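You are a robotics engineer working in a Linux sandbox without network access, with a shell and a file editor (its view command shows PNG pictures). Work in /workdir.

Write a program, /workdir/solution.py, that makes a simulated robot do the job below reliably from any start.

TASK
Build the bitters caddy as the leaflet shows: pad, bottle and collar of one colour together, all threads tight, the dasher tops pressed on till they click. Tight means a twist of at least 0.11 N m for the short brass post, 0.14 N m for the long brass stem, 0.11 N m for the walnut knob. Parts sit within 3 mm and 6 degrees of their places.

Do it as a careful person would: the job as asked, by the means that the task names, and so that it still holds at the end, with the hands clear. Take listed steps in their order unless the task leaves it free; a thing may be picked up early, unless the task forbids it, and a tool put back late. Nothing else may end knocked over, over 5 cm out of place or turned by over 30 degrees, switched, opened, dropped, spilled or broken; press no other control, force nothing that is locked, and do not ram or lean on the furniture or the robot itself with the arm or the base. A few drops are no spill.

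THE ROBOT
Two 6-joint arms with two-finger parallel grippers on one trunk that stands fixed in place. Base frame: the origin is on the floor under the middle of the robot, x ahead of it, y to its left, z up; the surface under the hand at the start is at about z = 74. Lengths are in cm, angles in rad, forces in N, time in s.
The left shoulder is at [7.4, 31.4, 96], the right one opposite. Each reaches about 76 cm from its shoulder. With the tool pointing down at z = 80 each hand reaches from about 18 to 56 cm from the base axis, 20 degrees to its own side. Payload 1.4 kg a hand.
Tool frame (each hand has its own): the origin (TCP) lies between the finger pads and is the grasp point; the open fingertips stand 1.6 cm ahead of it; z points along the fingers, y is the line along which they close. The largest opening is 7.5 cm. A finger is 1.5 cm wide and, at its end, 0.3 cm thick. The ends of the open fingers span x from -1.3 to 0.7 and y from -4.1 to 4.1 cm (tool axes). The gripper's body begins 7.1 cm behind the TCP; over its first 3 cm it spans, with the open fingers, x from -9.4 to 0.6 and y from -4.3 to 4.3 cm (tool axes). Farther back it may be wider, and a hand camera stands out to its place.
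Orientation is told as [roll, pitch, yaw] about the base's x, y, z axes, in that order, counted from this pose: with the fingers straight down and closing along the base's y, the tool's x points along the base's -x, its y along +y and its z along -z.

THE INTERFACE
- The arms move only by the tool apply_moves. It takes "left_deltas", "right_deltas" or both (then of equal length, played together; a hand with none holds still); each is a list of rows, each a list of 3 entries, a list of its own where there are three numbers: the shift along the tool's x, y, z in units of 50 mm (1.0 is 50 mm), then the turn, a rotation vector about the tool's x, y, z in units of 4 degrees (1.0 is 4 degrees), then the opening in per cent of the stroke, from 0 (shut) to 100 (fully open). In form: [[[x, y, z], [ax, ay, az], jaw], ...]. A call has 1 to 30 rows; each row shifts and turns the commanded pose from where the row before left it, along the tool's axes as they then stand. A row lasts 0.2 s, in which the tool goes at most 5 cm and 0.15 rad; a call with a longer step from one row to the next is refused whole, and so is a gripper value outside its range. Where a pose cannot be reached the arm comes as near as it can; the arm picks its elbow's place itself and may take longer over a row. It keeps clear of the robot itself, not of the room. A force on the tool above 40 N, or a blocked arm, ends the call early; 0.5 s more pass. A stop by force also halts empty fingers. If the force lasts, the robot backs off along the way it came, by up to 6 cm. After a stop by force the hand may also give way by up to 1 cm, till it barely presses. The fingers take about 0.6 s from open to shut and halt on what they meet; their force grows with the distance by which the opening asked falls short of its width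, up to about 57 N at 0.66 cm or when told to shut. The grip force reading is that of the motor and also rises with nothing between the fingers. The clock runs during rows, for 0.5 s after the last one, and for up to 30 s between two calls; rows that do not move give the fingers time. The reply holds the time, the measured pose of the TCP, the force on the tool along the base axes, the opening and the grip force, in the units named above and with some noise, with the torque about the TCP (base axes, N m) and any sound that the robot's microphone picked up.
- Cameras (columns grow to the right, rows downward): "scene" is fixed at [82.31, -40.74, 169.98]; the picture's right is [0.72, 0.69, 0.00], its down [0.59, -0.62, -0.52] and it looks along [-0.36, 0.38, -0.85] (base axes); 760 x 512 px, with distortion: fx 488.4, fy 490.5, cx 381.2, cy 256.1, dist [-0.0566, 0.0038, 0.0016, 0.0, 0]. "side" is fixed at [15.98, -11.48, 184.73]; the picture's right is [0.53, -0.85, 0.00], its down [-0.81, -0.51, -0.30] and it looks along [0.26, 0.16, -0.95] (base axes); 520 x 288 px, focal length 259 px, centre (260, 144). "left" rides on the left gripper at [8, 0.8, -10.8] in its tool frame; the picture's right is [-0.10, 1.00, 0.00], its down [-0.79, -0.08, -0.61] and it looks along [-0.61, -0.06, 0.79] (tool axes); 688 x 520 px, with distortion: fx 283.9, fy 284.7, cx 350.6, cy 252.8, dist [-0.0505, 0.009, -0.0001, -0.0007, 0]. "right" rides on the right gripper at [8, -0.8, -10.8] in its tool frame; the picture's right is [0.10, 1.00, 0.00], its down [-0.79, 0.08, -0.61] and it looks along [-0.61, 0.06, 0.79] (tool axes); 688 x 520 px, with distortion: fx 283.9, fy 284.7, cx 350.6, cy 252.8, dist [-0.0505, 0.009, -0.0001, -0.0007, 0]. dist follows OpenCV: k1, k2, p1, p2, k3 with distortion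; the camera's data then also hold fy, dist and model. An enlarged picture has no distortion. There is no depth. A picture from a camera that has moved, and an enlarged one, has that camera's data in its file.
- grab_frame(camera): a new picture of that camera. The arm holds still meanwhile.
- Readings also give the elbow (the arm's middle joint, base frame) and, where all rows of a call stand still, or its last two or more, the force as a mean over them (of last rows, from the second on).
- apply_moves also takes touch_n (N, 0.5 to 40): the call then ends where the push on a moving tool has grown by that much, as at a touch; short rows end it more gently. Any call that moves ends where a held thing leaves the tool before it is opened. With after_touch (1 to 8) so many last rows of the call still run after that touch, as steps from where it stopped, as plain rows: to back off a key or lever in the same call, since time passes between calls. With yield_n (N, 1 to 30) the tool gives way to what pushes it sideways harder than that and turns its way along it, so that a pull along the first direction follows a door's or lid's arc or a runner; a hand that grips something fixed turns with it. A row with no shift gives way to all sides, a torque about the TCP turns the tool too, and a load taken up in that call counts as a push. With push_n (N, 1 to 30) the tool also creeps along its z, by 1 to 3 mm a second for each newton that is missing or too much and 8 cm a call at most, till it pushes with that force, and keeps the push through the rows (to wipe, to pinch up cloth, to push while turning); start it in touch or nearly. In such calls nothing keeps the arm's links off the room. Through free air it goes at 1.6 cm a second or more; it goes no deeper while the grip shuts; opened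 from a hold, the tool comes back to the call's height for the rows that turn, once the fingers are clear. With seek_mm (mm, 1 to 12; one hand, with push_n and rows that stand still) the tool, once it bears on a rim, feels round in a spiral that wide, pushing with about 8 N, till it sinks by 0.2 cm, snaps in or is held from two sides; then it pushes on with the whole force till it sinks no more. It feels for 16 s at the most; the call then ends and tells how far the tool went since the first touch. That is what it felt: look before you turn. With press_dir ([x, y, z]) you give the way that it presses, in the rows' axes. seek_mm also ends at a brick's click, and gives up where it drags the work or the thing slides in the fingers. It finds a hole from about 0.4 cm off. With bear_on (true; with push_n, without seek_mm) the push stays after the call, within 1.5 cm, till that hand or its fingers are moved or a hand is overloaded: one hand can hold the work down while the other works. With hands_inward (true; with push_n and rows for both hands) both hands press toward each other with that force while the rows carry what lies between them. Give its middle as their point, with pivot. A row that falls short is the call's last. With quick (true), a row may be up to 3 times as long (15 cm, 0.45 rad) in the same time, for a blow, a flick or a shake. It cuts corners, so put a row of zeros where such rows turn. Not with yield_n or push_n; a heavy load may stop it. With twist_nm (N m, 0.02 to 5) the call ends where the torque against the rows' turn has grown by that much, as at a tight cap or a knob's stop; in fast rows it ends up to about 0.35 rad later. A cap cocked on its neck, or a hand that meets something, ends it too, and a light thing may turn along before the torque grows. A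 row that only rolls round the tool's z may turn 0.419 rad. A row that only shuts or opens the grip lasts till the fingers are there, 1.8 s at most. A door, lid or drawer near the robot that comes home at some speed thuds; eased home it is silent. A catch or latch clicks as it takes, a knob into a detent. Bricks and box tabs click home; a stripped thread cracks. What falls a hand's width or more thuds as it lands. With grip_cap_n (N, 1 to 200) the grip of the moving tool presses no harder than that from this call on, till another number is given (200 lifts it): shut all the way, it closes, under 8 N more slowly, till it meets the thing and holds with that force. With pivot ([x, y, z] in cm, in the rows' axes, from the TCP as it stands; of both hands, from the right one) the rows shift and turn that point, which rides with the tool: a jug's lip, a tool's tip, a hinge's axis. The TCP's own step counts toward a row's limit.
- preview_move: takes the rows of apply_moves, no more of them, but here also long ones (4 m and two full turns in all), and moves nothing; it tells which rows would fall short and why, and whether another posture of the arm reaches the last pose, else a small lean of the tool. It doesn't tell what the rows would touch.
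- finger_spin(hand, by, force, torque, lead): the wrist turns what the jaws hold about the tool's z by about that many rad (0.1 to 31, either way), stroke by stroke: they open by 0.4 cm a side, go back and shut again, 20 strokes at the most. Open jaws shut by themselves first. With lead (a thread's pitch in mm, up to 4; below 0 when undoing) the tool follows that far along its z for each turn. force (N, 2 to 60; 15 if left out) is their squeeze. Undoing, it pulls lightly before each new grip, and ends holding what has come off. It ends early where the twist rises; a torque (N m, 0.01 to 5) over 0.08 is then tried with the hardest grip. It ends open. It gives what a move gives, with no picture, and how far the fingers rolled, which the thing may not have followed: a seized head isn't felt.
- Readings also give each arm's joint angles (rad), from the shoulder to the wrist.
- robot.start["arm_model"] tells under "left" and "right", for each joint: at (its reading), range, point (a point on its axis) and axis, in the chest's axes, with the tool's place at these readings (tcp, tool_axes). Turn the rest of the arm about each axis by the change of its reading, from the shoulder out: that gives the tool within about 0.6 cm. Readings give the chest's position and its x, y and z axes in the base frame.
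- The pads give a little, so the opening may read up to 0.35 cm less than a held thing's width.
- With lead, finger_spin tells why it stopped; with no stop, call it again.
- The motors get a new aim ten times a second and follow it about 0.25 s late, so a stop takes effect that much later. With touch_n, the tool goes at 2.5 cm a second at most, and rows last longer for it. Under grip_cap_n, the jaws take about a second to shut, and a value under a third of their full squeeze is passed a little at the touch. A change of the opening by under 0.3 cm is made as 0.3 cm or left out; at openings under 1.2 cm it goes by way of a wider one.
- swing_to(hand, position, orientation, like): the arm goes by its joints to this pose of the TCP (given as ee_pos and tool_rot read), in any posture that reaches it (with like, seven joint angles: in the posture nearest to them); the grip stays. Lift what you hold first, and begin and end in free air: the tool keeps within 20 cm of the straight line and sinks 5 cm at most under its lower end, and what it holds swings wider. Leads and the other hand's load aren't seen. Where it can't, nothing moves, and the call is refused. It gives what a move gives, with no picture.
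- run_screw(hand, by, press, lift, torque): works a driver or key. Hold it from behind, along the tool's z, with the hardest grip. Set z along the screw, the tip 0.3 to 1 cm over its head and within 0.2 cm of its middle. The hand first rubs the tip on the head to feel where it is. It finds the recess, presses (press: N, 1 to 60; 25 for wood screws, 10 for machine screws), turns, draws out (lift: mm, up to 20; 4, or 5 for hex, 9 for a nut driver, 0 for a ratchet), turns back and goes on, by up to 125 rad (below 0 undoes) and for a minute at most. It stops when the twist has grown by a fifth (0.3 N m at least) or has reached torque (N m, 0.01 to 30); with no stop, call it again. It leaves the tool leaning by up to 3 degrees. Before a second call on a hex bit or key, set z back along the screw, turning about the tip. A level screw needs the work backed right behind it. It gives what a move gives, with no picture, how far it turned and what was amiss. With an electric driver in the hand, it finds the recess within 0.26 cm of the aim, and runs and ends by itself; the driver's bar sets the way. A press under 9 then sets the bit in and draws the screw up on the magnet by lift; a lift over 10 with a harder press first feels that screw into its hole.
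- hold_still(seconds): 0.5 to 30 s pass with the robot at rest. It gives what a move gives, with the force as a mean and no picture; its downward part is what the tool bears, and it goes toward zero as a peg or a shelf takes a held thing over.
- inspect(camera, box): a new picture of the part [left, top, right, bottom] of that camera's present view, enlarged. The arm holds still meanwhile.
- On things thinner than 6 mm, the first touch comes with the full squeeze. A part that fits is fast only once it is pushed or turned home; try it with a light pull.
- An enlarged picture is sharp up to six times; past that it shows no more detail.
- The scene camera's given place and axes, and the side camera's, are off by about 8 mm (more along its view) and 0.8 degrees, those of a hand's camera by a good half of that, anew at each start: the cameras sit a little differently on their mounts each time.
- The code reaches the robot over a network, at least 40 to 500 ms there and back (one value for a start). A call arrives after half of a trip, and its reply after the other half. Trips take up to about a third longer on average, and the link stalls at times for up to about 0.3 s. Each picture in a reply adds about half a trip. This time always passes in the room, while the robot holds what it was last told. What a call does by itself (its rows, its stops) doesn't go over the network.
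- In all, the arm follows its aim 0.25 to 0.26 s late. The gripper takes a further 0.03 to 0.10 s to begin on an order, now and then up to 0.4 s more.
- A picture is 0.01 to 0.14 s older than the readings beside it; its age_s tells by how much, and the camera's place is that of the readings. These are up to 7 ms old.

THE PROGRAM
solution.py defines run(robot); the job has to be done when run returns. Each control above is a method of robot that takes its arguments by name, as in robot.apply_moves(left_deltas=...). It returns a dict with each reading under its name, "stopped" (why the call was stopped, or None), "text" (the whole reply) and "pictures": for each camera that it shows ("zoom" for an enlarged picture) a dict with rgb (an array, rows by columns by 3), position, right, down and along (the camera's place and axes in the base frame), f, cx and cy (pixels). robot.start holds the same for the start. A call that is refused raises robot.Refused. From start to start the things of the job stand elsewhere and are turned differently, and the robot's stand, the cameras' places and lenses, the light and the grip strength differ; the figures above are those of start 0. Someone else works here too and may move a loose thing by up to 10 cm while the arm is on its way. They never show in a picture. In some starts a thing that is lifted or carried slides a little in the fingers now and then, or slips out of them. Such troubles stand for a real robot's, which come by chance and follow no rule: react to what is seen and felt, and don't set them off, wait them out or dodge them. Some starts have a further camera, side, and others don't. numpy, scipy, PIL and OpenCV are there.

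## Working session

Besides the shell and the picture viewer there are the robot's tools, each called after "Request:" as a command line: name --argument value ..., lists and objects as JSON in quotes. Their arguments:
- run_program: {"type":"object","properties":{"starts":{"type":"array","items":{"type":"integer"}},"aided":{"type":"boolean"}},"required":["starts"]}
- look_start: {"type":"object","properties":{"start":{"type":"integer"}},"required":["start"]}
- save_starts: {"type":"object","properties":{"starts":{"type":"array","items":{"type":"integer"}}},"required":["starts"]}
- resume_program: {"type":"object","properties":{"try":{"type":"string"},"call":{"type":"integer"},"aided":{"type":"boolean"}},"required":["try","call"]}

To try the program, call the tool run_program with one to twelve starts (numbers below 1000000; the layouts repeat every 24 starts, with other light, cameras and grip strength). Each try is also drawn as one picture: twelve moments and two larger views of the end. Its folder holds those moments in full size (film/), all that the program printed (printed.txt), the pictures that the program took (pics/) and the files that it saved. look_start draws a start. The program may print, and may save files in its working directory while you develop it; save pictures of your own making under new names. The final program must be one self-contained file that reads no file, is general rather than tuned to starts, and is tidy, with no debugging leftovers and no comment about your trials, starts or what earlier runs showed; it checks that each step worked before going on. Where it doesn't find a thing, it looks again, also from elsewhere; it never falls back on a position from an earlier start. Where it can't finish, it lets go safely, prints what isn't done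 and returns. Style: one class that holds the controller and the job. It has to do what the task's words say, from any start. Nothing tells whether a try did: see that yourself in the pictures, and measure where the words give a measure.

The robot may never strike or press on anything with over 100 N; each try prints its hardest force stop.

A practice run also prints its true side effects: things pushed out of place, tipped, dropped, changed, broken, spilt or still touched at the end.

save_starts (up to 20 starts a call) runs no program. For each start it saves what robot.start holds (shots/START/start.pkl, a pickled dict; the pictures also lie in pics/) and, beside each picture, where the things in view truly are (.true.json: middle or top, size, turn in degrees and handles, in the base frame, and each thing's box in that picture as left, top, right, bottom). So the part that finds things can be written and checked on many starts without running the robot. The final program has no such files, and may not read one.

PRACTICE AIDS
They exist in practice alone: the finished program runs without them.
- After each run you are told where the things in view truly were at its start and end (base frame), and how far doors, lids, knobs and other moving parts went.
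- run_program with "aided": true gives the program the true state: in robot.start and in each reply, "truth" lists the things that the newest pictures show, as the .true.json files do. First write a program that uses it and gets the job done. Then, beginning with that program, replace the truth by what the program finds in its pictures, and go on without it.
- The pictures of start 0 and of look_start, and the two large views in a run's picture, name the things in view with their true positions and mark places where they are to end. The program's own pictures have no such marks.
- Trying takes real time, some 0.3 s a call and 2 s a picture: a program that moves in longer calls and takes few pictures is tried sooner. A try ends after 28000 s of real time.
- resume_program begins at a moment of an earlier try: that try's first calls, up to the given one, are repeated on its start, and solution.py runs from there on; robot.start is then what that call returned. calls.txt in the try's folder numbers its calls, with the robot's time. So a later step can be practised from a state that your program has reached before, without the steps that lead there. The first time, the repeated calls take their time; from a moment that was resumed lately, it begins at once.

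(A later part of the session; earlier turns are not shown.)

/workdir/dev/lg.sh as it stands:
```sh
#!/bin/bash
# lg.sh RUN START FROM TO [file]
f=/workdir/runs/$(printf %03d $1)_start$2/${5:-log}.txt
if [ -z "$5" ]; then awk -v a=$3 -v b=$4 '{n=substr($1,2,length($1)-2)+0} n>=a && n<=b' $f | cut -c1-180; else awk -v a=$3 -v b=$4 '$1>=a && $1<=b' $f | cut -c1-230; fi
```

```bash
cd /workdir; dev/lg.sh 30 99 455 475 | grep -v "=====";  dev/lg.sh 30 99 610 690 | grep -v "====="; dev/lg.sh 30 99 620 628 trace; echo; dev/lg.sh 30 96 955 1026 | grep -v "=====" | cut -c1-110;  dev/lg.sh 30 96 962 971 trace
```

```text
[455] PROBE wiggle0 stem right heading 12 fk [ 1.7 -0.   3.6]
[457] PROBE down stem right heading 11 fk [1.6 0.7 3.4]
[458] PROBE turned stem right heading -41 fk [ 1.3 -0.9  3.3]
[459] PROBE pulled stem right heading -41 fk [ 1.4 -2.   4.4]
[468]     caddy False 0.34 [0. 0. 0. 0. 0. 0.]
[470]     caddy True 0.67 [ 0.08 -0.07 -0.11 -0.05 -0.08 -0.19]
[470] SETBACK the caddy has moved
[470] install brass stem
[474]     caddy True 0.37 [-0.06  0.02 -0.02  0.24 -0.19  0.02]
[610] PROBE down collar left heading -2 fk [-0.2  0.  -0.4]
[614]     caddy True 0.57 [ 0.02 -0.    0.05  0.   -0.07 -0.01]
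[614]     saw green collar True 0.91 [ 0.   -0.01 -0.07  0.77  0.06 -0.03]
[614]   confirm [  0.11   0.    -0.1   -0.95   0.81 150.01]
[614] install red collar
[615]   hold [56.4 26.2 75.7] tilt 15 q [ 0.06  1.08  1.09  0.75  1.49 -0.23]
[619]     saw red collar True 1.15 [-0.22 -0.31  0.6   0.13  0.21  1.16]
[619]   hold [56.2 25.9 76.3] tilt 15 q [ 0.07  1.06  1.09  0.77  1.5  -0.2 ]
[622]     saw red collar True 0.99 [-0.01 -0.05 -0.04  0.11  0.21  1.69]
[626] SETBACK the fingers missed the red collar
[628] install red collar
[629]   hold [56.2 25.8 76.3] tilt 15 q [ 0.07  1.07  1.08  0.77  1.51 -0.17]
[633]     saw red collar True 1.07 [-0.1   0.18  0.02 -0.04 -0.11  1.73]
[633]   hold [56.  26.  76.3] tilt 15 q [ 0.07  1.06  1.1   0.76  1.51 -0.15]
[638]     saw red collar True 0.91 [0.   0.02 0.04 0.05 0.09 2.4 ]
[643] SETBACK the fingers missed the red collar
[645] install red collar
[646]   hold [56.  26.  76.3] tilt 15 q [ 0.07  1.06  1.09  0.77  1.53 -0.11]
[650]     saw red collar True 1.07 [ 0.05  0.33 -0.08 -0.11 -0.07  2.09]
[650]   hold [56.1 26.3 76.2] tilt 15 q [ 0.06  1.06  1.1   0.76  1.53 -0.08]
[656]     saw red collar True 0.89 [-0.06 -0.    0.09  0.32  0.12  1.13]
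[660] SETBACK the fingers missed the red collar
[662] install red collar
[663]   hold [56.  26.3 76.3] tilt 15 q [ 0.07  1.06  1.09  0.77  1.54 -0.06]
[667]     saw red collar True 1.07 [ 0.07  0.15 -0.03  0.1  -0.1   1.6 ]
[667]   hold [56.1 26.5 76.3] tilt 15 q [ 0.06  1.06  1.09  0.78  1.48 -0.29]
[670]     saw red collar True 1.05 [ 0.01 -0.06 -0.05 -0.02 -0.07  0.93]
[670]   hold [56.1 26.3 76.2] tilt 15 q [0.07 1.06 1.09 0.78 1.62 0.24]
[673]     saw red collar True 1.04 [-0.03  0.16  0.08 -0.2   0.12  3.24]
[673]   hold [56.1 26.6 76.3] tilt 15 q [ 0.06  1.06  1.09  0.78  1.49 -0.22]
[676]     saw red collar True 1.06 [ 0.02 -0.12 -0.06  0.08 -0.14  0.66]
[676]   hold [56.1 26.5 76.3] tilt 15 q [ 0.06  1.06  1.09  0.77  1.5  -0.21]
[680]     saw red collar True 0.94 [-0.03  0.04  0.05  0.03  0.15  2.02]
[685] SETBACK the fingers missed the red collar
[687] install red collar
[688]   hold [56.  26.5 76.3] tilt 20 q [0.07 0.97 1.28 0.58 1.59 0.08]
620 apply l 2 t 1553.6 [55.61, 26.17, 79.63] [-0.033, -0.222, -0.283] w 4.93 0.0 F [4.3, -0.5, -1.3] [0.0, -0.08, -0.04]
621 apply l 14 t 1557.1 [55.7, 26.08, 80.06] [-0.027, -0.232, -0.283] w 4.93 0.1 F [-7.5, -0.3, -0.6] [-0.01, -0.07, -0.02]
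623 apply l 3 t 1558.9 [55.77, 25.84, 78.71] [-0.028, -0.227, -0.253] w 4.93 0.2 F [-0.5, 0.4, 1.6] [-0.02, 0.09, -0.04]
624 apply l 6 t 1560.8 [55.92, 25.81, 76.24] [-0.028, -0.234, -0.253] w 4.93 0.0 F [1.3, 0.2, 1.5] [-0.03, 0.08, -0.03]
625 apply l 14 t 1564.4 [55.82, 26.01, 76.15] [-0.026, -0.23, -0.25] w 4.93 0.3 F [5.6, -1.1, 0.1] [0.08, 0.06, 0.09]
626 apply l 2 t 1570.3 [55.76, 25.86, 76.15] [-0.028, -0.228, -0.23] w 3.78 23.9 F [4.07, -0.67, 0.42] [0.11, -0.04, 0.16]
627 apply l 2 t 1571.6 [55.78, 25.95, 76.14] [-0.026, -0.229, -0.242] w 4.97 0.1 F [2.28, -0.97, -0.01] [0.03, 0.03, 0.04]
628 apply l 10 t 1574.3 [55.71, 25.93, 80.63] [-0.028, -0.218, -0.241] w 4.97 0.1 F [0.6, -0.8, -2.4] [-0.01, -0.04, 0.04]

[956]   stroke 12 1.05 0.08
[957]   stroke 12 2.1 0.21
[958]   stroke 12 3.15 0.38
[959]   stroke 12 3.35 0.35
[960]   stroke 12 3.55 0.19
[968]   stroke 13 1.05 0.44
[969]   stroke 13 1.25 0.34
[970] STOPPED stopped in row 4 (right hand): the held thing left the tool; the commanded pose is now the measu
[970] SETBACK stopped in row 4 (right hand): the held thing left the tool; the commanded pose is now the measu
[972] install knob
[977]     caddy True 0.46 [ 0.06 -0.06  0.03 -0.11 -0.3  -0.39]
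[980]   stroke 0 1.05 0.01
[981]   stroke 0 2.1 0.04
[982]   stroke 0 3.15 -0.03
[990]   stroke 1 1.05 0.35
[991]   stroke 1 1.25 0.29
[992] STOPPED stopped in row 4 (right hand): the held thing left the tool; the commanded pose is now the measu
[992] SETBACK stopped in row 4 (right hand): the held thing left the tool; the commanded pose is now the measu
[994] install knob
[999]     caddy True 0.48 [-0.01  0.01 -0.   -0.04 -0.07 -0.04]
[1002]   stroke 0 1.05 0.07
[1003]   stroke 0 2.1 0.04
[1004]   stroke 0 3.15 0.07
[1012]   stroke 1 1.05 0.36
[1013]   stroke 1 1.25 0.27
[1014]   stroke 1 1.45 0.43
[1018]     caddy True 0.43 [ 0.09  0.02  0.12 -0.24 -0.31 -0.87]
[1018]     saw knob False 0.4 [0. 0. 0. 0. 0. 0.]
[1021]     caddy True 0.42 [-0.09 -0.01 -0.27  0.12  0.22  0.06]
[1021]     saw knob False 0.39 [0. 0. 0. 0. 0. 0.]
[1023]     caddy True 0.43 [-0.06 -0.23  0.09 -0.04  0.37 -0.11]
[1023]     saw knob False 0.47 [0. 0. 0. 0. 0. 0.]
[1025]     caddy True 0.46 [ 0.03  0.23 -0.02 -0.44  0.15  0.1 ]
[1025]     saw knob True 0.88 [ 0.02  0.12 -0.8   1.59 -0.88 -0.6 ]
[1025]   confirm [ -0.18  -0.04  -0.    -0.89   0.18 -14.34]
962 apply r 2 t 2348.0 [33.7, -0.11, 90.44] [-0.053, -0.009, -0.991] w 4.43 0.0 F [3.88, 2.3, 0.6] [-0.07, -0.04, 0.04]
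963 apply r 30 t 2354.7 [33.74, -0.01, 90.58] [0.051, 0.031, 1.71] w 4.43 0.1 F [5.3, 5.5, 1.4] [-0.03, 0.04, -0.02]
964 apply r 14 t 2358.2 [33.61, 0.05, 90.37] [0.059, -0.012, 2.564] w 4.43 0.1 F [4.3, 4.9, 1.2] [-0.02, 0.04, -0.02]
965 apply r 2 t 2359.3 [33.6, 0.04, 90.36] [0.061, -0.012, 2.564] w 4.43 0.1 F [0.1, -0.9, -0.6] [0.02, -0.01, -0.03]
966 apply r 14 t 2362.8 [33.69, 0.03, 90.57] [0.058, -0.014, 2.562] w 4.43 0.1 F [-2.2, -1.3, 0.0] [0.05, -0.03, 0.02]
967 apply r 2 t 2364.5 [33.75, 0.11, 90.5] [0.052, -0.014, 2.562] w 3.07 25.7 F [-0.55, -0.59, -0.22] [-0.03, 0.0, -0.02]
968 apply r 14 t 2368.0 [33.71, 0.5, 90.69] [0.042, 0.026, 1.559] w 3.09 27.5 F [-7.8, -8.1, -0.5] [0.05, 0.08, 0.44]
969 apply r 4 t 2370.1 [33.9, 0.78, 90.73] [0.033, 0.019, 1.344] w 3.04 27.8 F [-2.1, -2.2, -0.6] [0.06, -0.06, 0.34]
970 apply r 4 t 2373.2 [34.79, 2.33, 90.63] [0.024, -0.051, 1.11] w 0.0 44.0 F [0.2, 0.8, -0.7] [0.06, -0.03, -0.02] stopped in row 4 (right hand): the held thing left the tool; the commanded pose is now the measured one
971 apply r 2 t 2374.5 [34.67, 2.12, 90.65] [0.026, -0.042, 1.11] w 1.2 0.0 F [-1.65, -1.54, -0.42] [-0.01, 0.01, -0.01]
```

```bash
cd /workdir; ls; wc -l src/*.py; cat solution.py; cat dev/ed.py; cat dev/build.py
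```

```text
dev
pics
runs
shots
solution.py
src
start0
tmp
  180 src/10_geometry.py
   68 src/20_models.py
  225 src/30_arm.py
  249 src/40_sight.py
   63 src/50_setup.py
   85 src/55_finding.py
  278 src/60_handling.py
   96 src/70_job.py
 1244 total
import sys; sys.path.insert(0,'/workdir/dev')
from harness import *
def run(robot):
    d=Dev(robot)
    try: d.build()
    except Exception: d.say(traceback.format_exc()); print(traceback.format_exc()[-300:])
import os
def P(f): return f if f.startswith('/') else '/workdir/src/'+f
def sub(f,a,b):
    f=P(f); s=open(f).read(); assert s.count(a)>=1,(f,a); open(f,'w').write(s.replace(a,b,1))
def between(f,a,b,new):
    f=P(f); s=open(f).read(); i=s.index(a); j=s.index(b,i+1) if b else len(s); open(f,'w').write(s[:i]+new+s[j:])
def build(): os.system('python3 /workdir/dev/build.py')
import glob
def build():
    s=''.join(open(f).read() for f in sorted(glob.glob('/workdir/src/*.py')))
    return s
if __name__=='__main__':
    open('/workdir/dev/caddy.py','w').write(build())
```

```bash
cd /workdir; cat src/10_geometry.py src/20_models.py src/30_arm.py
```

```text
"""Builds the bitters caddy with two soft arms, guided by their hand cameras.

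Lengths are in cm, angles in rad, and a pose is a 4 x 4 matrix. Every part is a solid model whose
edges are fitted to the pictures. The same models tell what hides what, and what would touch what.
"""
import itertools
from functools import lru_cache
from types import SimpleNamespace as Record

import cv2
import numpy as np
from numpy.linalg import inv, norm
from scipy.optimize import least_squares
from scipy.spatial import ConvexHull
from scipy.spatial.transform import Rotation

X, Y, Z = np.eye(3)
FINGERS_DOWN = np.diag([-1.0, 1.0, -1.0, 1.0])


def pose(at=(0, 0, 0), turn=(0, 0, 0)):
    """The pose, or poses, with this origin and rotation vector."""
    at, turn = np.broadcast_arrays(np.array(at, float), np.array(turn, float))
    result = np.tile(np.eye(4), at.shape[:-1] + (1, 1))
    result[..., :3, 3] = at
    result[..., :3, :3] = Rotation.from_rotvec(turn.reshape(-1, 3).copy()).as_matrix().reshape(at.shape + (3,))
    return result


def spin(axis, angles):
    return pose(turn=np.multiply.outer(angles, axis))


def moved(frame, points):
    return np.asarray(points, float) @ frame[..., :3, :3].swapaxes(-1, -2) + frame[..., None, :3, 3]


def difference(start, end):
    """Shift and rotation vector, along the outer axes, that lead from one pose to another."""
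    turn = end[..., :3, :3] @ start[..., :3, :3].swapaxes(-1, -2)
    shift = end[..., :3, 3] - start[..., :3, 3]
    return np.concatenate([shift, Rotation.from_matrix(turn.reshape(-1, 3, 3)).as_rotvec().reshape(shift.shape)], -1)


def stepped(start, steps):
    """The poses that these differences lead to."""
    return pose(start[:3, 3] + steps[..., :3], steps[..., 3:]) @ pose(-start[:3, 3]) @ start


def grid(*axes):
    return np.array(list(itertools.product(*axes)), float)


def lathe(*profile, at=(0, 0), sides=48):
    """Corners of a convex round piece, from its (radius, height) pairs."""
    angles = np.arange(sides) * 2 * np.pi / sides
    return np.array([(at[0] + r * np.cos(a), at[1] + r * np.sin(a), z) for r, z in profile for a in angles])


def along_edges(starts, ends, count):
    """Evenly spread points on a set of edges, and the edges' directions there."""
    lengths = norm(ends - starts, axis=1)
    total = np.cumsum(lengths)
    marks = (np.arange(count) + 0.5) * total[-1] / count
    which = np.searchsorted(total, marks)
    ways = (ends - starts)[which] / lengths[which, None]
    return ends[which] - ways * (total[which] - marks)[:, None], ways


def solid(pieces, holes=()):
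    """A model made of convex pieces less convex holes, each given by its corners."""
    planes, edges = [], []
    for number, corners in enumerate([*pieces, *holes]):
        hull = ConvexHull(corners)
        planes.append(np.unique(hull.equations.round(6), axis=0))
        face, corner = np.nonzero(hull.neighbors > np.arange(len(hull.neighbors))[:, None])
        found = np.stack([corners[hull.simplices[face, corner - 1]], corners[hull.simplices[face, corner - 2]],
                          hull.equations[face, :3], hull.equations[hull.neighbors[face, corner], :3]], 1)
        flatness = (found[:, 2] * found[:, 3]).sum(1)
        edges.append(found[flatness < (0.99999 if number < len(pieces) else 0.8)])
    skin = np.vstack(edges[:len(pieces)])
    cloud = np.vstack([along_edges(skin[:, 0], skin[:, 1], 233)[0], *(p[::1 + len(p) // 24] for p in pieces)])
    middle = (cloud.min(0) + cloud.max(0)) / 2
    return Record(pieces=planes[:len(pieces)], holes=planes[len(pieces):], edges=np.vstack(edges), cloud=cloud,
                  middle=middle, radius=norm(cloud - middle, axis=1).max(), height=cloud[:, 2].max())


def on_its_side(shape):
    """The pose of a round shape that lies with its middle over the origin and its top along x."""
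    return pose(shape.cloud[:, 0].max() * Z, Y * np.pi / 2) @ pose(-shape.middle)


def lies(frame):
    return frame[2, 2] < 0.6


def hidden(shape, points, eye):
    """Which points the shape hides from the eye, all in the shape's own frame."""
    def inside(planes, margin):
        depth = points @ planes[:, :3].T + planes[:, 3] + margin
        rate = (eye - points) @ planes[:, :3].T + 1e-12
        return (np.where(rate < 0, -depth / rate, 0).max(1).clip(0), np.where(rate > 0, -depth / rate, 1).min(1))

    gaps = [inside(planes, -0.02) for planes in shape.holes]
    result = np.zeros(len(points), bool)
    for planes in shape.pieces:
        enter, leave = inside(planes, 0.015)
        blocked = enter < leave
        for begin, end in gaps:
            blocked &= (begin > enter) | (end < leave)
        result |= blocked
    return result


def outside(shape, points):
    """About how far the points lie outside the shape, leaving its holes out of account."""
    return np.min([(points @ planes[:, :3].T + planes[:, 3]).max(-1) for planes in shape.pieces], 0)


def project(shot, points):
    local = (points - shot.pose[:3, 3]) @ shot.pose[:3, :3]
    return local[..., :2] / local[..., 2:].clip(0.1) * shot.focus + shot.centre


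def in_view(shot, points, covers):
    """Which points lie within the picture with nothing before them."""
    pixels = project(shot, points)
    seen = ((pixels > 4) & (pixels < np.array(shot.image.shape[1::-1]) - 5)).all(1)
    for cover in covers:
        local = moved(inv(cover.pose), np.vstack([points, shot.pose[:3, 3]]))
        rays = (local[:-1] - local[-1]) / norm(local[:-1] - local[-1], axis=1, keepdims=True)
        near = seen & (norm(np.cross(rays, cover.shape.middle - local[-1]), axis=1) < cover.shape.radius)
        if near.any():
            seen[near] = ~hidden(cover.shape, local[:-1][near], local[-1])
    return seen


def peaks(scores, places, apart):
    """The indices of the highest scores whose places lie apart, best first."""
    left = np.ones(len(scores), bool)
    while left.any():
        best = np.where(left, scores, -np.inf).argmax()
        left &= norm(places - places[best], axis=1) > apart
        yield best


def sample(image, pixels):
    pixels = np.asarray(pixels, np.float32).reshape(len(pixels), -1, 2)
    return cv2.remap(image, pixels, None, cv2.INTER_LINEAR, borderMode=cv2.BORDER_CONSTANT)


def kinematics(chain, joints):
    """The tool's pose and Jacobian for one or many sets of joint angles."""
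    angles = (np.asarray(joints) - chain.rest)[..., None, None]
    links = np.eye(4) + np.sin(angles) * chain.twists + (1 - np.cos(angles)) * (chain.twists @ chain.twists)
    frames = list(itertools.accumulate(np.moveaxis(links, -3, 0), np.matmul, initial=chain.foot))
    tool = frames[-1] @ chain.tool
    lines = np.stack(frames[1:], -3)[..., :3, :] @ chain.lines
    sweep = np.cross(lines[..., 0], tool[..., None, :3, 3] - lines[..., 1])
    return tool, np.concatenate([sweep, lines[..., 0]], -1).swapaxes(-1, -2)


def joints_for(chain, tools, joints, limits=(-9, 9)):
    """Joint angles for one or many tool poses, found from a guess, and whether they get there."""
    scale = np.array([1, 1, 1, 15, 15, 15])
    for _ in range(25):
        now, jacobian = kinematics(chain, joints)
        miss, jacobian = difference(now, tools) * scale, jacobian * scale[:, None]
        if abs(miss).max() < 1e-4:
            break
        step = np.linalg.solve(jacobian.swapaxes(-1, -2) @ jacobian + 0.3 * np.eye(6),
                               jacobian.swapaxes(-1, -2) @ miss[..., None])[..., 0]
        joints = np.clip(joints + step / np.maximum(1, abs(step).max(-1, keepdims=True) / 0.4), *limits)
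    return joints, norm(miss, axis=-1) < 0.02


def aimed(point, heading, lean, spot):
    """Tool poses that bring a spot of the tool to a point, leaning outward along a heading."""
    return pose(point) @ spin(Z, heading) @ spin(-Y, lean) @ FINGERS_DOWN @ pose(-np.asarray(spot))


TABLE, TRAY = 74.0, 74.5
WORK = np.array([31.0, 1.0])  # where the base is built on
LOOKOUTS = [(30, -22), (44, -22), (58, -22), (58, -42), (44, -42), (30, -40),
            (30, 28), (44, 28), (57, 28), (57, 49), (44, 49), (30, 47)]
POCKETS = {"blue": (-4.1, 4.1), "green": (4.1, 4.1), "red": (4.1, -4.1), "orange": (-4.1, -4.1)}
HUES = {"blue": (220, 25, 0.4), "green": (135, 35, 0.27), "red": (347, 17, 0.43), "orange": (24, 12, 0.6),
        "brass": (45, 15, 0.35)}
SHAPES = {
    "base": solid([grid([-7.5, 7.5], [-7.5, 7.5], [0.25, 2]), lathe((0.4, 2), (0.4, 2.62), (0.3, 2.8))],
                  [lathe((1.89, 1.22), (2.07, 2), at=at) for at in POCKETS.values()]),
    "plate": solid([grid([-7, 7], [-7, 7], [0, 0.4]), lathe((1.18, 0.4), (1.18, 1.8))],
                   [lathe((0.44, 0), (0.44, 1.8))] + [lathe((2.13, 0), (2.13, 0.4), at=at) for at in POCKETS.values()]),
    "post": solid([lathe((0.94, 0), (0.94, 3.6)), lathe((0.4, 3.6), (0.4, 6.02), (0.3, 6.2))]),
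    "stem": solid([lathe((0.95, 0), (0.95, 7)), lathe((0.4, 7), (0.4, 7.62), (0.3, 7.8))]),
    "knob": solid([lathe((1.6, 0), *((0.9 + 0.7 * np.cos(a), 1.9 + 0.7 * np.sin(a))
                                     for a in np.linspace(0, np.pi / 2, 7)))]),
    "bottle": solid([lathe((1.99, 0), (1.99, 6.8), (1.3, 8.4)), lathe((0.9, 8.4), (0.9, 10.8))],
                    [lathe((0.54, 8.5), (0.54, 10.8))]),
    "collar": solid([lathe((1.64, 0), (1.64, 1.1))], [lathe((1.06, 0), (1.06, 1.1))]),
    "dasher": solid([lathe((1.25, 0), (1.25, 1.18)), lathe((1.25, 1.18), (1.25, 1.49), (0.4, 1.9)),
                     lathe((0.4, 1.9), (0.25, 3))]),
}
# For each kind of part: the height on its axis where it is held, its width there, and the squeeze in N; how far above
# its seat it is lined up, meets its host, and rests once slipped on; and the share of its edges that pictures show.
KINDS = {kind: Record(**dict(zip(("hold", "width", "squeeze", "hovers", "meets", "rests", "clear"), values)))
         for kind, values in {"plate": (1.25, 2.36, 60, 8, 2.6, 0, 0.85),
                              "bottle": (9.6, 1.8, 50, 2.8, 0.78, 0, 0.55),
                              "stem": (5.6, 1.9, 45, 3, 0.8, 0.37, 0.8),
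                              "collar": (0.8, 3.28, 25, 4.8, 2.6, 0, 0.75),
                              "knob": (1.1, 3.2, 30, 4.2, 0.8, 0.75, 0.95),
                              "post": (2.6, 1.87, 35, 3, 0.8, 0.37, 0.75),
                              "dasher": (0.95, 2.5, 200, 3.6, 1.18, 0.3, 0.7)}.items()}
# For each thread: the twist in N m that counts as tight, and a squeeze at which the fingers slip soon after it.
THREADS = {"post": (0.11, 200), "stem": (0.14, 200), "knob": (0.11, 30)}
STEEPEST, ASKEW = 0.7, -0.84  # the hand's greatest lean over the table, and its lean against a part to be stood up
PITCH = 0.125
TRUNK = Record(pose=np.eye(4), shape=solid([grid([-15, 16], [-45, 45], [82, 87.5])] + [
    lathe((5.5, 87), (5.5, 106), at=(7.4, y), sides=12) for y in (31.4, -31.4)]))  # a shelf and two shoulders
RIMS = Record(pose=np.eye(4), shape=solid([grid([37, 70], [-70, 70], [TABLE, TABLE + 1.5])]))  # where trays may be
PAD = np.array([0.05, 0, 1.1])  # the spot between the fingertips that holds things


@lru_cache(maxsize=None)
def hand_shape(width, tips_only=False):
    """The gripper in its tool frame, at this opening."""
    def level(z, thick):
        return grid([0.65, max(-0.465 - 0.92 * (1.6 - z), -7.5)], [width / 2, width / 2 + thick], [z])

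    def pair(*levels):
        return [np.vstack(levels) * [1, side, 1] for side in (1, -1)]

    if tips_only:
        return solid(pair(level(1.6, 0.27), level(0.2, 0.522)))
    fingers = pair(level(1.6, 0.27), level(-1.1, 0.755)) + pair(level(-1.1, 0.755), level(-4, 2), level(-7.1, 2.5))
    body = np.vstack([grid([0.65], [-4.3, 4.3], [-7.1, -26]), grid([-9.7], [-4.3, 4.3], [-5.3, -26])])
    camera = np.vstack([grid([6.5, 10], [-2.5, 2.5], [-9.2, -13.5]), grid([0], [-1.5, 1.5], [-13, -16])])
    shape = solid([*fingers, body, camera])
    shape.without_camera = Record(pieces=shape.pieces[:-1], holes=[], middle=shape.middle, radius=shape.radius)
    return shape


JOINTS = [0, 1, 3, 4, 5, 6]
PLAY = np.array([5, 12, 12, 9, 4, 7]) * 1e-3          # how far friction lets each joint lag behind its aim
SHAKE = np.array([3, 13, -10, 5, 7, 7]) * 1e-3        # a to and fro of the aims that just overcomes that friction
STIFFNESS = np.array([80, 80, 80, 25, 10, 10]) * 100  # N cm per rad
STROKE = 7.5


class CaddyBuilder:
    """The arms' controller, their sight, and the job."""

    def __init__(self, robot):
        self.robot = robot
        self.reply, self.heard = robot.start, ""
        self.left, self.right = self.arms = self.new_arm("left", 1), self.new_arm("right", -1)
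        self.parts = []
        self.stands = 0  # how often the base has been moved
        self.base = self.new_part("base", None, None, (0, 0, 0))
        self.base.on = self.base.done = True
        self.chance, self.whim = np.random.default_rng(0), 0  # after a setback, other ways get their chance
        self.new_part("post", "brass", self.base, (0, 0, 2))
        bottles = [self.new_part("bottle", colour, self.base, (*at, 1.22)) for colour, at in POCKETS.items()]
        plate = self.new_part("plate", None, self.base, (0, 0, 5.6))
        stem = self.new_part("stem", "brass", plate, (0, 0, 1.8))
        for bottle in bottles:
            self.new_part("collar", bottle.colour, bottle, (0, 0, 8.2))
        for bottle in bottles:
            self.new_part("dasher", None, bottle, (0, 0, 9.6))
        self.new_part("knob", None, stem, (0, 0, 7))

    def new_part(self, kind, colour, host, seat):
        """Adds a part, in the leaflet's order. Its pose is None while it isn't known where it is."""
        place = (host.place if host else np.eye(4)) @ pose(seat)
        self.parts.append(Record(kind=kind, colour=colour, name=f"{colour or ''} {kind}".strip(), shape=SHAPES[kind],
                                 host=host, seat=pose(seat), place=place, pose=None, last_seen=WORK, on=False, done=False))
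        return self.parts[-1]

    # ---- Arms ----

    def new_arm(self, name, side):
        start = self.robot.start
        model = {key: np.array(value, float) for key, value in start["arm_model"][name].items()}
        axes = model["axis"][JOINTS] / norm(model["axis"][JOINTS], axis=1, keepdims=True)
        points = model["point"][JOINTS]
        twists = np.zeros((6, 4, 4))
        twists[:, :3, :3] = np.cross(np.eye(3), axes[:, None])
        twists[:, :3, 3] = np.cross(points, axes)
        read = Record(rest=model["at"][JOINTS], twists=twists, foot=pose(start["chest position"]),
                      lines=np.stack([np.c_[axes, np.zeros(6)], np.c_[points, np.ones(6)]], -1),
                      tool=pose(model["tcp"], Rotation.from_matrix(model["tool_axes"].T).as_rotvec()))
        limits = model["range"][JOINTS].T + [[0.08], [-0.08]]
        limits[0, 2] = 0.6  # the elbow stays bent
        picture = start["pictures"][name]
        arm = Record(name=name, side=side, read=read, true=read, limits=limits, lens=dict(picture, rgb=None),
                     size=picture["rgb"].shape[1::-1], shoulder=points[0] + start["chest position"],
                     command=self.read_pose(name), joints=read.rest, goal=read.rest, play=np.zeros(6),
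                     bias=np.zeros(6), opening=STROKE, width=STROKE, held=None, adrift=False, views=[])
        arm.mount = arm.read_mount = arm.finger_mount = inv(arm.command) @ self.camera_pose(picture)
        return arm

    def read_pose(self, name):
        turn = Rotation.from_euler("xyz", self.reply[name + "_tool_rot"]).as_rotvec()
        return pose(self.reply[name + "_ee_pos"], turn) @ FINGERS_DOWN

    def note(self, reply):
        self.reply = reply
        for arm in self.arms:
            guess = np.array(reply[arm.name + "_joint angles"])[JOINTS]
            arm.joints = joints_for(arm.read, self.read_pose(arm.name), guess)[0]
            arm.width = reply[arm.name + "_grip_width"]

    @staticmethod
    def tool(arm):
        """Where the tool truly is, as far as the calibration tells."""
        return kinematics(arm.true, arm.joints)[0]

    def reach(self, arm, tools, guess=None):
        if guess is None:
            way = tools[..., :2, 3] - arm.shoulder[:2]
            guess = np.tile([0, 0.5, 1.5, 0.9, np.pi / 2, 0], way.shape[:-1] + (1,))
            guess[..., 0] = np.arctan2(way[..., 1], way[..., 0]) * arm.read.lines[0, 2, 0]
        return joints_for(arm.true, tools, guess, arm.limits)

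    def send(self, arm, aims):
        """Leads the commanded pose through these joint angles, one row each."""
        tools = [arm.command]
        for tool in kinematics(arm.read, np.array(aims))[0]:
            step = difference(tools[-1], tool)
            steps = np.linspace(0, step, 2 + int(max(norm(step[:3]) / 4.9, norm(step[3:]) / 0.145)))[1:]
            tools.extend(stepped(tools[-1], steps))
        del tools[0]
        for first in range(0, len(tools), 30):
            ends = tools[first:first + 30]
            steps = difference(np.eye(4), inv([arm.command, *ends[:-1]]) @ np.array(ends))
            rows = [[list(step[:3] / 5), list(step[3:] / np.radians(4)), 100 * arm.opening / STROKE]
                    for step in steps.round(7)]
            arm.command = ends[-1]
            self.play(arm, rows)

    def play(self, arm, rows, **options):
        self.note(self.robot.apply_moves(**{arm.name + "_deltas": rows}, **options))
        self.heard += self.reply["text"].partition("heard:")[2].partition("\n")[0]
        if self.reply["stopped"] or "out of reach" in self.reply["text"]:
            arm.command, arm.goal, arm.adrift = self.read_pose(arm.name), arm.joints, True
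            raise RuntimeError(self.reply["stopped"] or "the arm can't go that way")

    def follow(self, arm, path, force=(0, 0, 0), shake=None):
        """Moves along joint angles, aiming ahead by the friction's lag and by the force wanted (one, or one a row).

        With a shake, given for the first and last row, the aims go to and fro so that no joint sticks.
        """
        pushes = np.broadcast_to(force, (len(path), 3))[:, None] @ kinematics(arm.true, np.array(path))[1][:, :3]
        aims = []
        for number, (goal, push) in enumerate(zip(path, pushes[:, 0] / STIFFNESS)):
            arm.play = np.clip(arm.play + 6 * (goal - arm.goal), -PLAY, PLAY) * (shake is None)
            ahead = arm.play if shake is None else SHAKE * np.interp(number + 1, [0, len(path)], shake) * (-1) ** number
            arm.goal = goal
            aims.append(goal + ahead + arm.bias + push)
        self.send(arm, aims)

    @staticmethod
    def eased(arm, corners, speed):
        """Rows of joint angles through the corners, with a soft start and end."""
        dense = np.vstack([np.linspace(a, b, 9)[:-1] for a, b in zip(corners, corners[1:])] + [corners[-1]])
        tools = kinematics(arm.read, dense)[0]
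        steps = difference(tools[:-1], tools[1:])
        efforts = np.max([norm(steps[:, :3], axis=1) / 4.2, norm(steps[:, 3:], axis=1) / 0.125,
                          abs(np.diff(dense, axis=0)).max(1) / 0.16], 0)
        marks = np.r_[0, np.cumsum(efforts + 1e-9)]
        count = int(1.5 * marks[-1] / speed) + 2
        times = np.arange(1, count + 1) / count
        return np.array([np.interp((3 - 2 * times) * times ** 2 * marks[-1], marks, joint) for joint in dense.T]).T

    def line(self, arm, tool, speed=0.4, **options):
        """Moves the tool straight to a pose."""
        start = kinematics(arm.true, arm.goal)[0]
        tools = stepped(start, np.linspace(0, difference(start, tool), 7))
        corners = self.reach(arm, tools, np.tile(arm.goal, (7, 1)))[0]
        self.follow(arm, self.eased(arm, corners, speed), **options)

    def settle(self, arm, tolerance=0.25):
        """Lets the arm come to rest on its goal in free air, and learns how far it sags there."""
        misses = []
        for number in range(8):
            self.follow(arm, [arm.goal] * 14, shake=(3.2, 0))
            arm.bias = arm.bias + (arm.goal - arm.joints) / (1.4 + 0.6 * number)
            misses.append(norm(difference(self.tool(arm), kinematics(arm.true, arm.goal)[0])[:3] * [1, 1, 0.7]))
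            if misses[-1] < tolerance * 1.12 ** number:
                break
            if number > 1 and min(misses[-3:]) > 0.6:
                arm.goal, arm.bias, arm.adrift = arm.joints, np.zeros(6), True
                raise RuntimeError("something is in the hand's way")
        self.misses = misses

    def anchor(self, arm):
        """Sets the commanded pose anew, in free air, since grips and stops shift it by an unknown amount."""
        arm.command, arm.goal, arm.bias, arm.adrift = self.read_pose(arm.name), arm.joints, np.zeros(6), False
        at, turn, joints = (self.reply[arm.name + key] for key in ("_ee_pos", "_tool_rot", "_joint angles"))
        self.note(self.robot.swing_to(hand=arm.name, position=at, orientation=turn, like=joints))

    def grip(self, arm, opening, force=200):
        arm.adrift |= arm.opening == 0
        arm.opening = min(opening, STROKE)
        self.play(arm, [[[0, 0, 0], [0, 0, 0], 100 * arm.opening / STROKE]] * 2, grip_cap_n=force)

    def clearance(self, shape, frames, things, floor=TRAY):
        """For each of the shape's poses, about its distance from the things and the floor."""
        clouds = moved(frames, shape.cloud)
        least = np.minimum(clouds[..., 2].min(1) - floor, 3)
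        for thing in things:
            near = norm(clouds - moved(thing.pose, [thing.shape.middle]), axis=2).min(1) < thing.shape.radius + 6
            if near.any():
                least[near] = np.min([least[near], outside(thing.shape, moved(inv(thing.pose), clouds[near])).min(1),
                                      outside(shape, moved(inv(frames[near]) @ thing.pose, thing.shape.cloud)).min(1)], 0)
        return least

    def other(self, arm):
        return self.right if arm is self.left else self.left

    def obstacles(self, arm, *ignored):
        """All that stands about, with the other hand and its load."""
        other = self.other(arm)
        if other.held:
            other.held.pose = self.tool(other) @ other.grasp
        hand = Record(shape=hand_shape(round(other.width * 2) / 2), pose=self.tool(other))
        return [hand, TRUNK, *self.known(arm.held, *ignored)]

    def rate(self, arm, tools, opening, things, floor=TRAY):
        """Joint angles for each tool pose, and a cost: high for strain or little room, infinite where it can't be."""
        joints, reached = self.reach(arm, tools)
        costs = np.full(len(tools), np.inf)
        if reached.any():
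            room = self.clearance(hand_shape(opening), tools[reached], things, floor)
            spare = np.minimum(joints - arm.limits[0], arm.limits[1] - joints)
            strain = (8 * (abs(joints[:, 2] - 1.7) - 0.65).clip(0) ** 2 + 3 * (abs(joints[:, 3]) - 1.2).clip(0) ** 2
                      + 0.5 * (joints[:, 4] - np.pi / 2) ** 2 + 0.1 * joints[:, 5] ** 2
                      + 30 * ((0.15 - spare).clip(0) ** 2).sum(1))
            costs[reached] = strain[reached] + 4 * (0.7 - room).clip(0) ** 2 + np.where(room < 0, np.inf, 0)
        return joints, costs + self.whim * self.chance.random(len(tools))

    def travel(self, arm, goal):
        """Goes to these joint angles by the lowest arch that keeps hand and load clear."""
        if arm.adrift:
            self.anchor(arm)
        things = self.obstacles(arm)
        ways = []
        for rise, fall in sorted(grid(*[[0, 0.1, 0.22, 0.4]] * 2).tolist(), key=sum):
            raised = np.clip([arm.goal, goal] + np.outer([rise, fall], [0, -1, 0, 1, 0, 0]), *arm.limits)
            path = self.eased(arm, [arm.goal, *raised, goal], 1)
            tools = kinematics(arm.true, np.vstack([arm.goal, self.eased(arm, [arm.goal, *raised, goal], 0.6)]))[0]
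            room = self.clearance(hand_shape(round(arm.width * 2) / 2), tools, things)
            if arm.held:
                room = np.minimum(room, self.clearance(arm.held.shape, tools @ arm.grasp, things))
            wanted = np.minimum(2, np.min([room[end] + 0.3 * norm(tools[:, :3, 3] - tools[end, :3, 3], axis=1)
                                           for end in (0, -1)], 0) - 0.1)
            ways.append(((room - wanted).min(), path))
            if ways[-1][0] >= 0:
                break
        self.follow(arm, max(ways, key=lambda way: way[0])[1])

    def go(self, arm, tool):
        for guess in (None, arm.goal):
            joints, reached = self.reach(arm, tool, guess)
            if reached:
                return self.travel(arm, joints)
        raise RuntimeError("the hand can't get there")

    def park(self, arm):
        joints = self.reach(arm, aimed([24, 42 * arm.side, 99], 0.6 * arm.side, 0, Z))[0]
        if abs(joints - arm.goal).max() > 0.15:
            self.travel(arm, joints)
```

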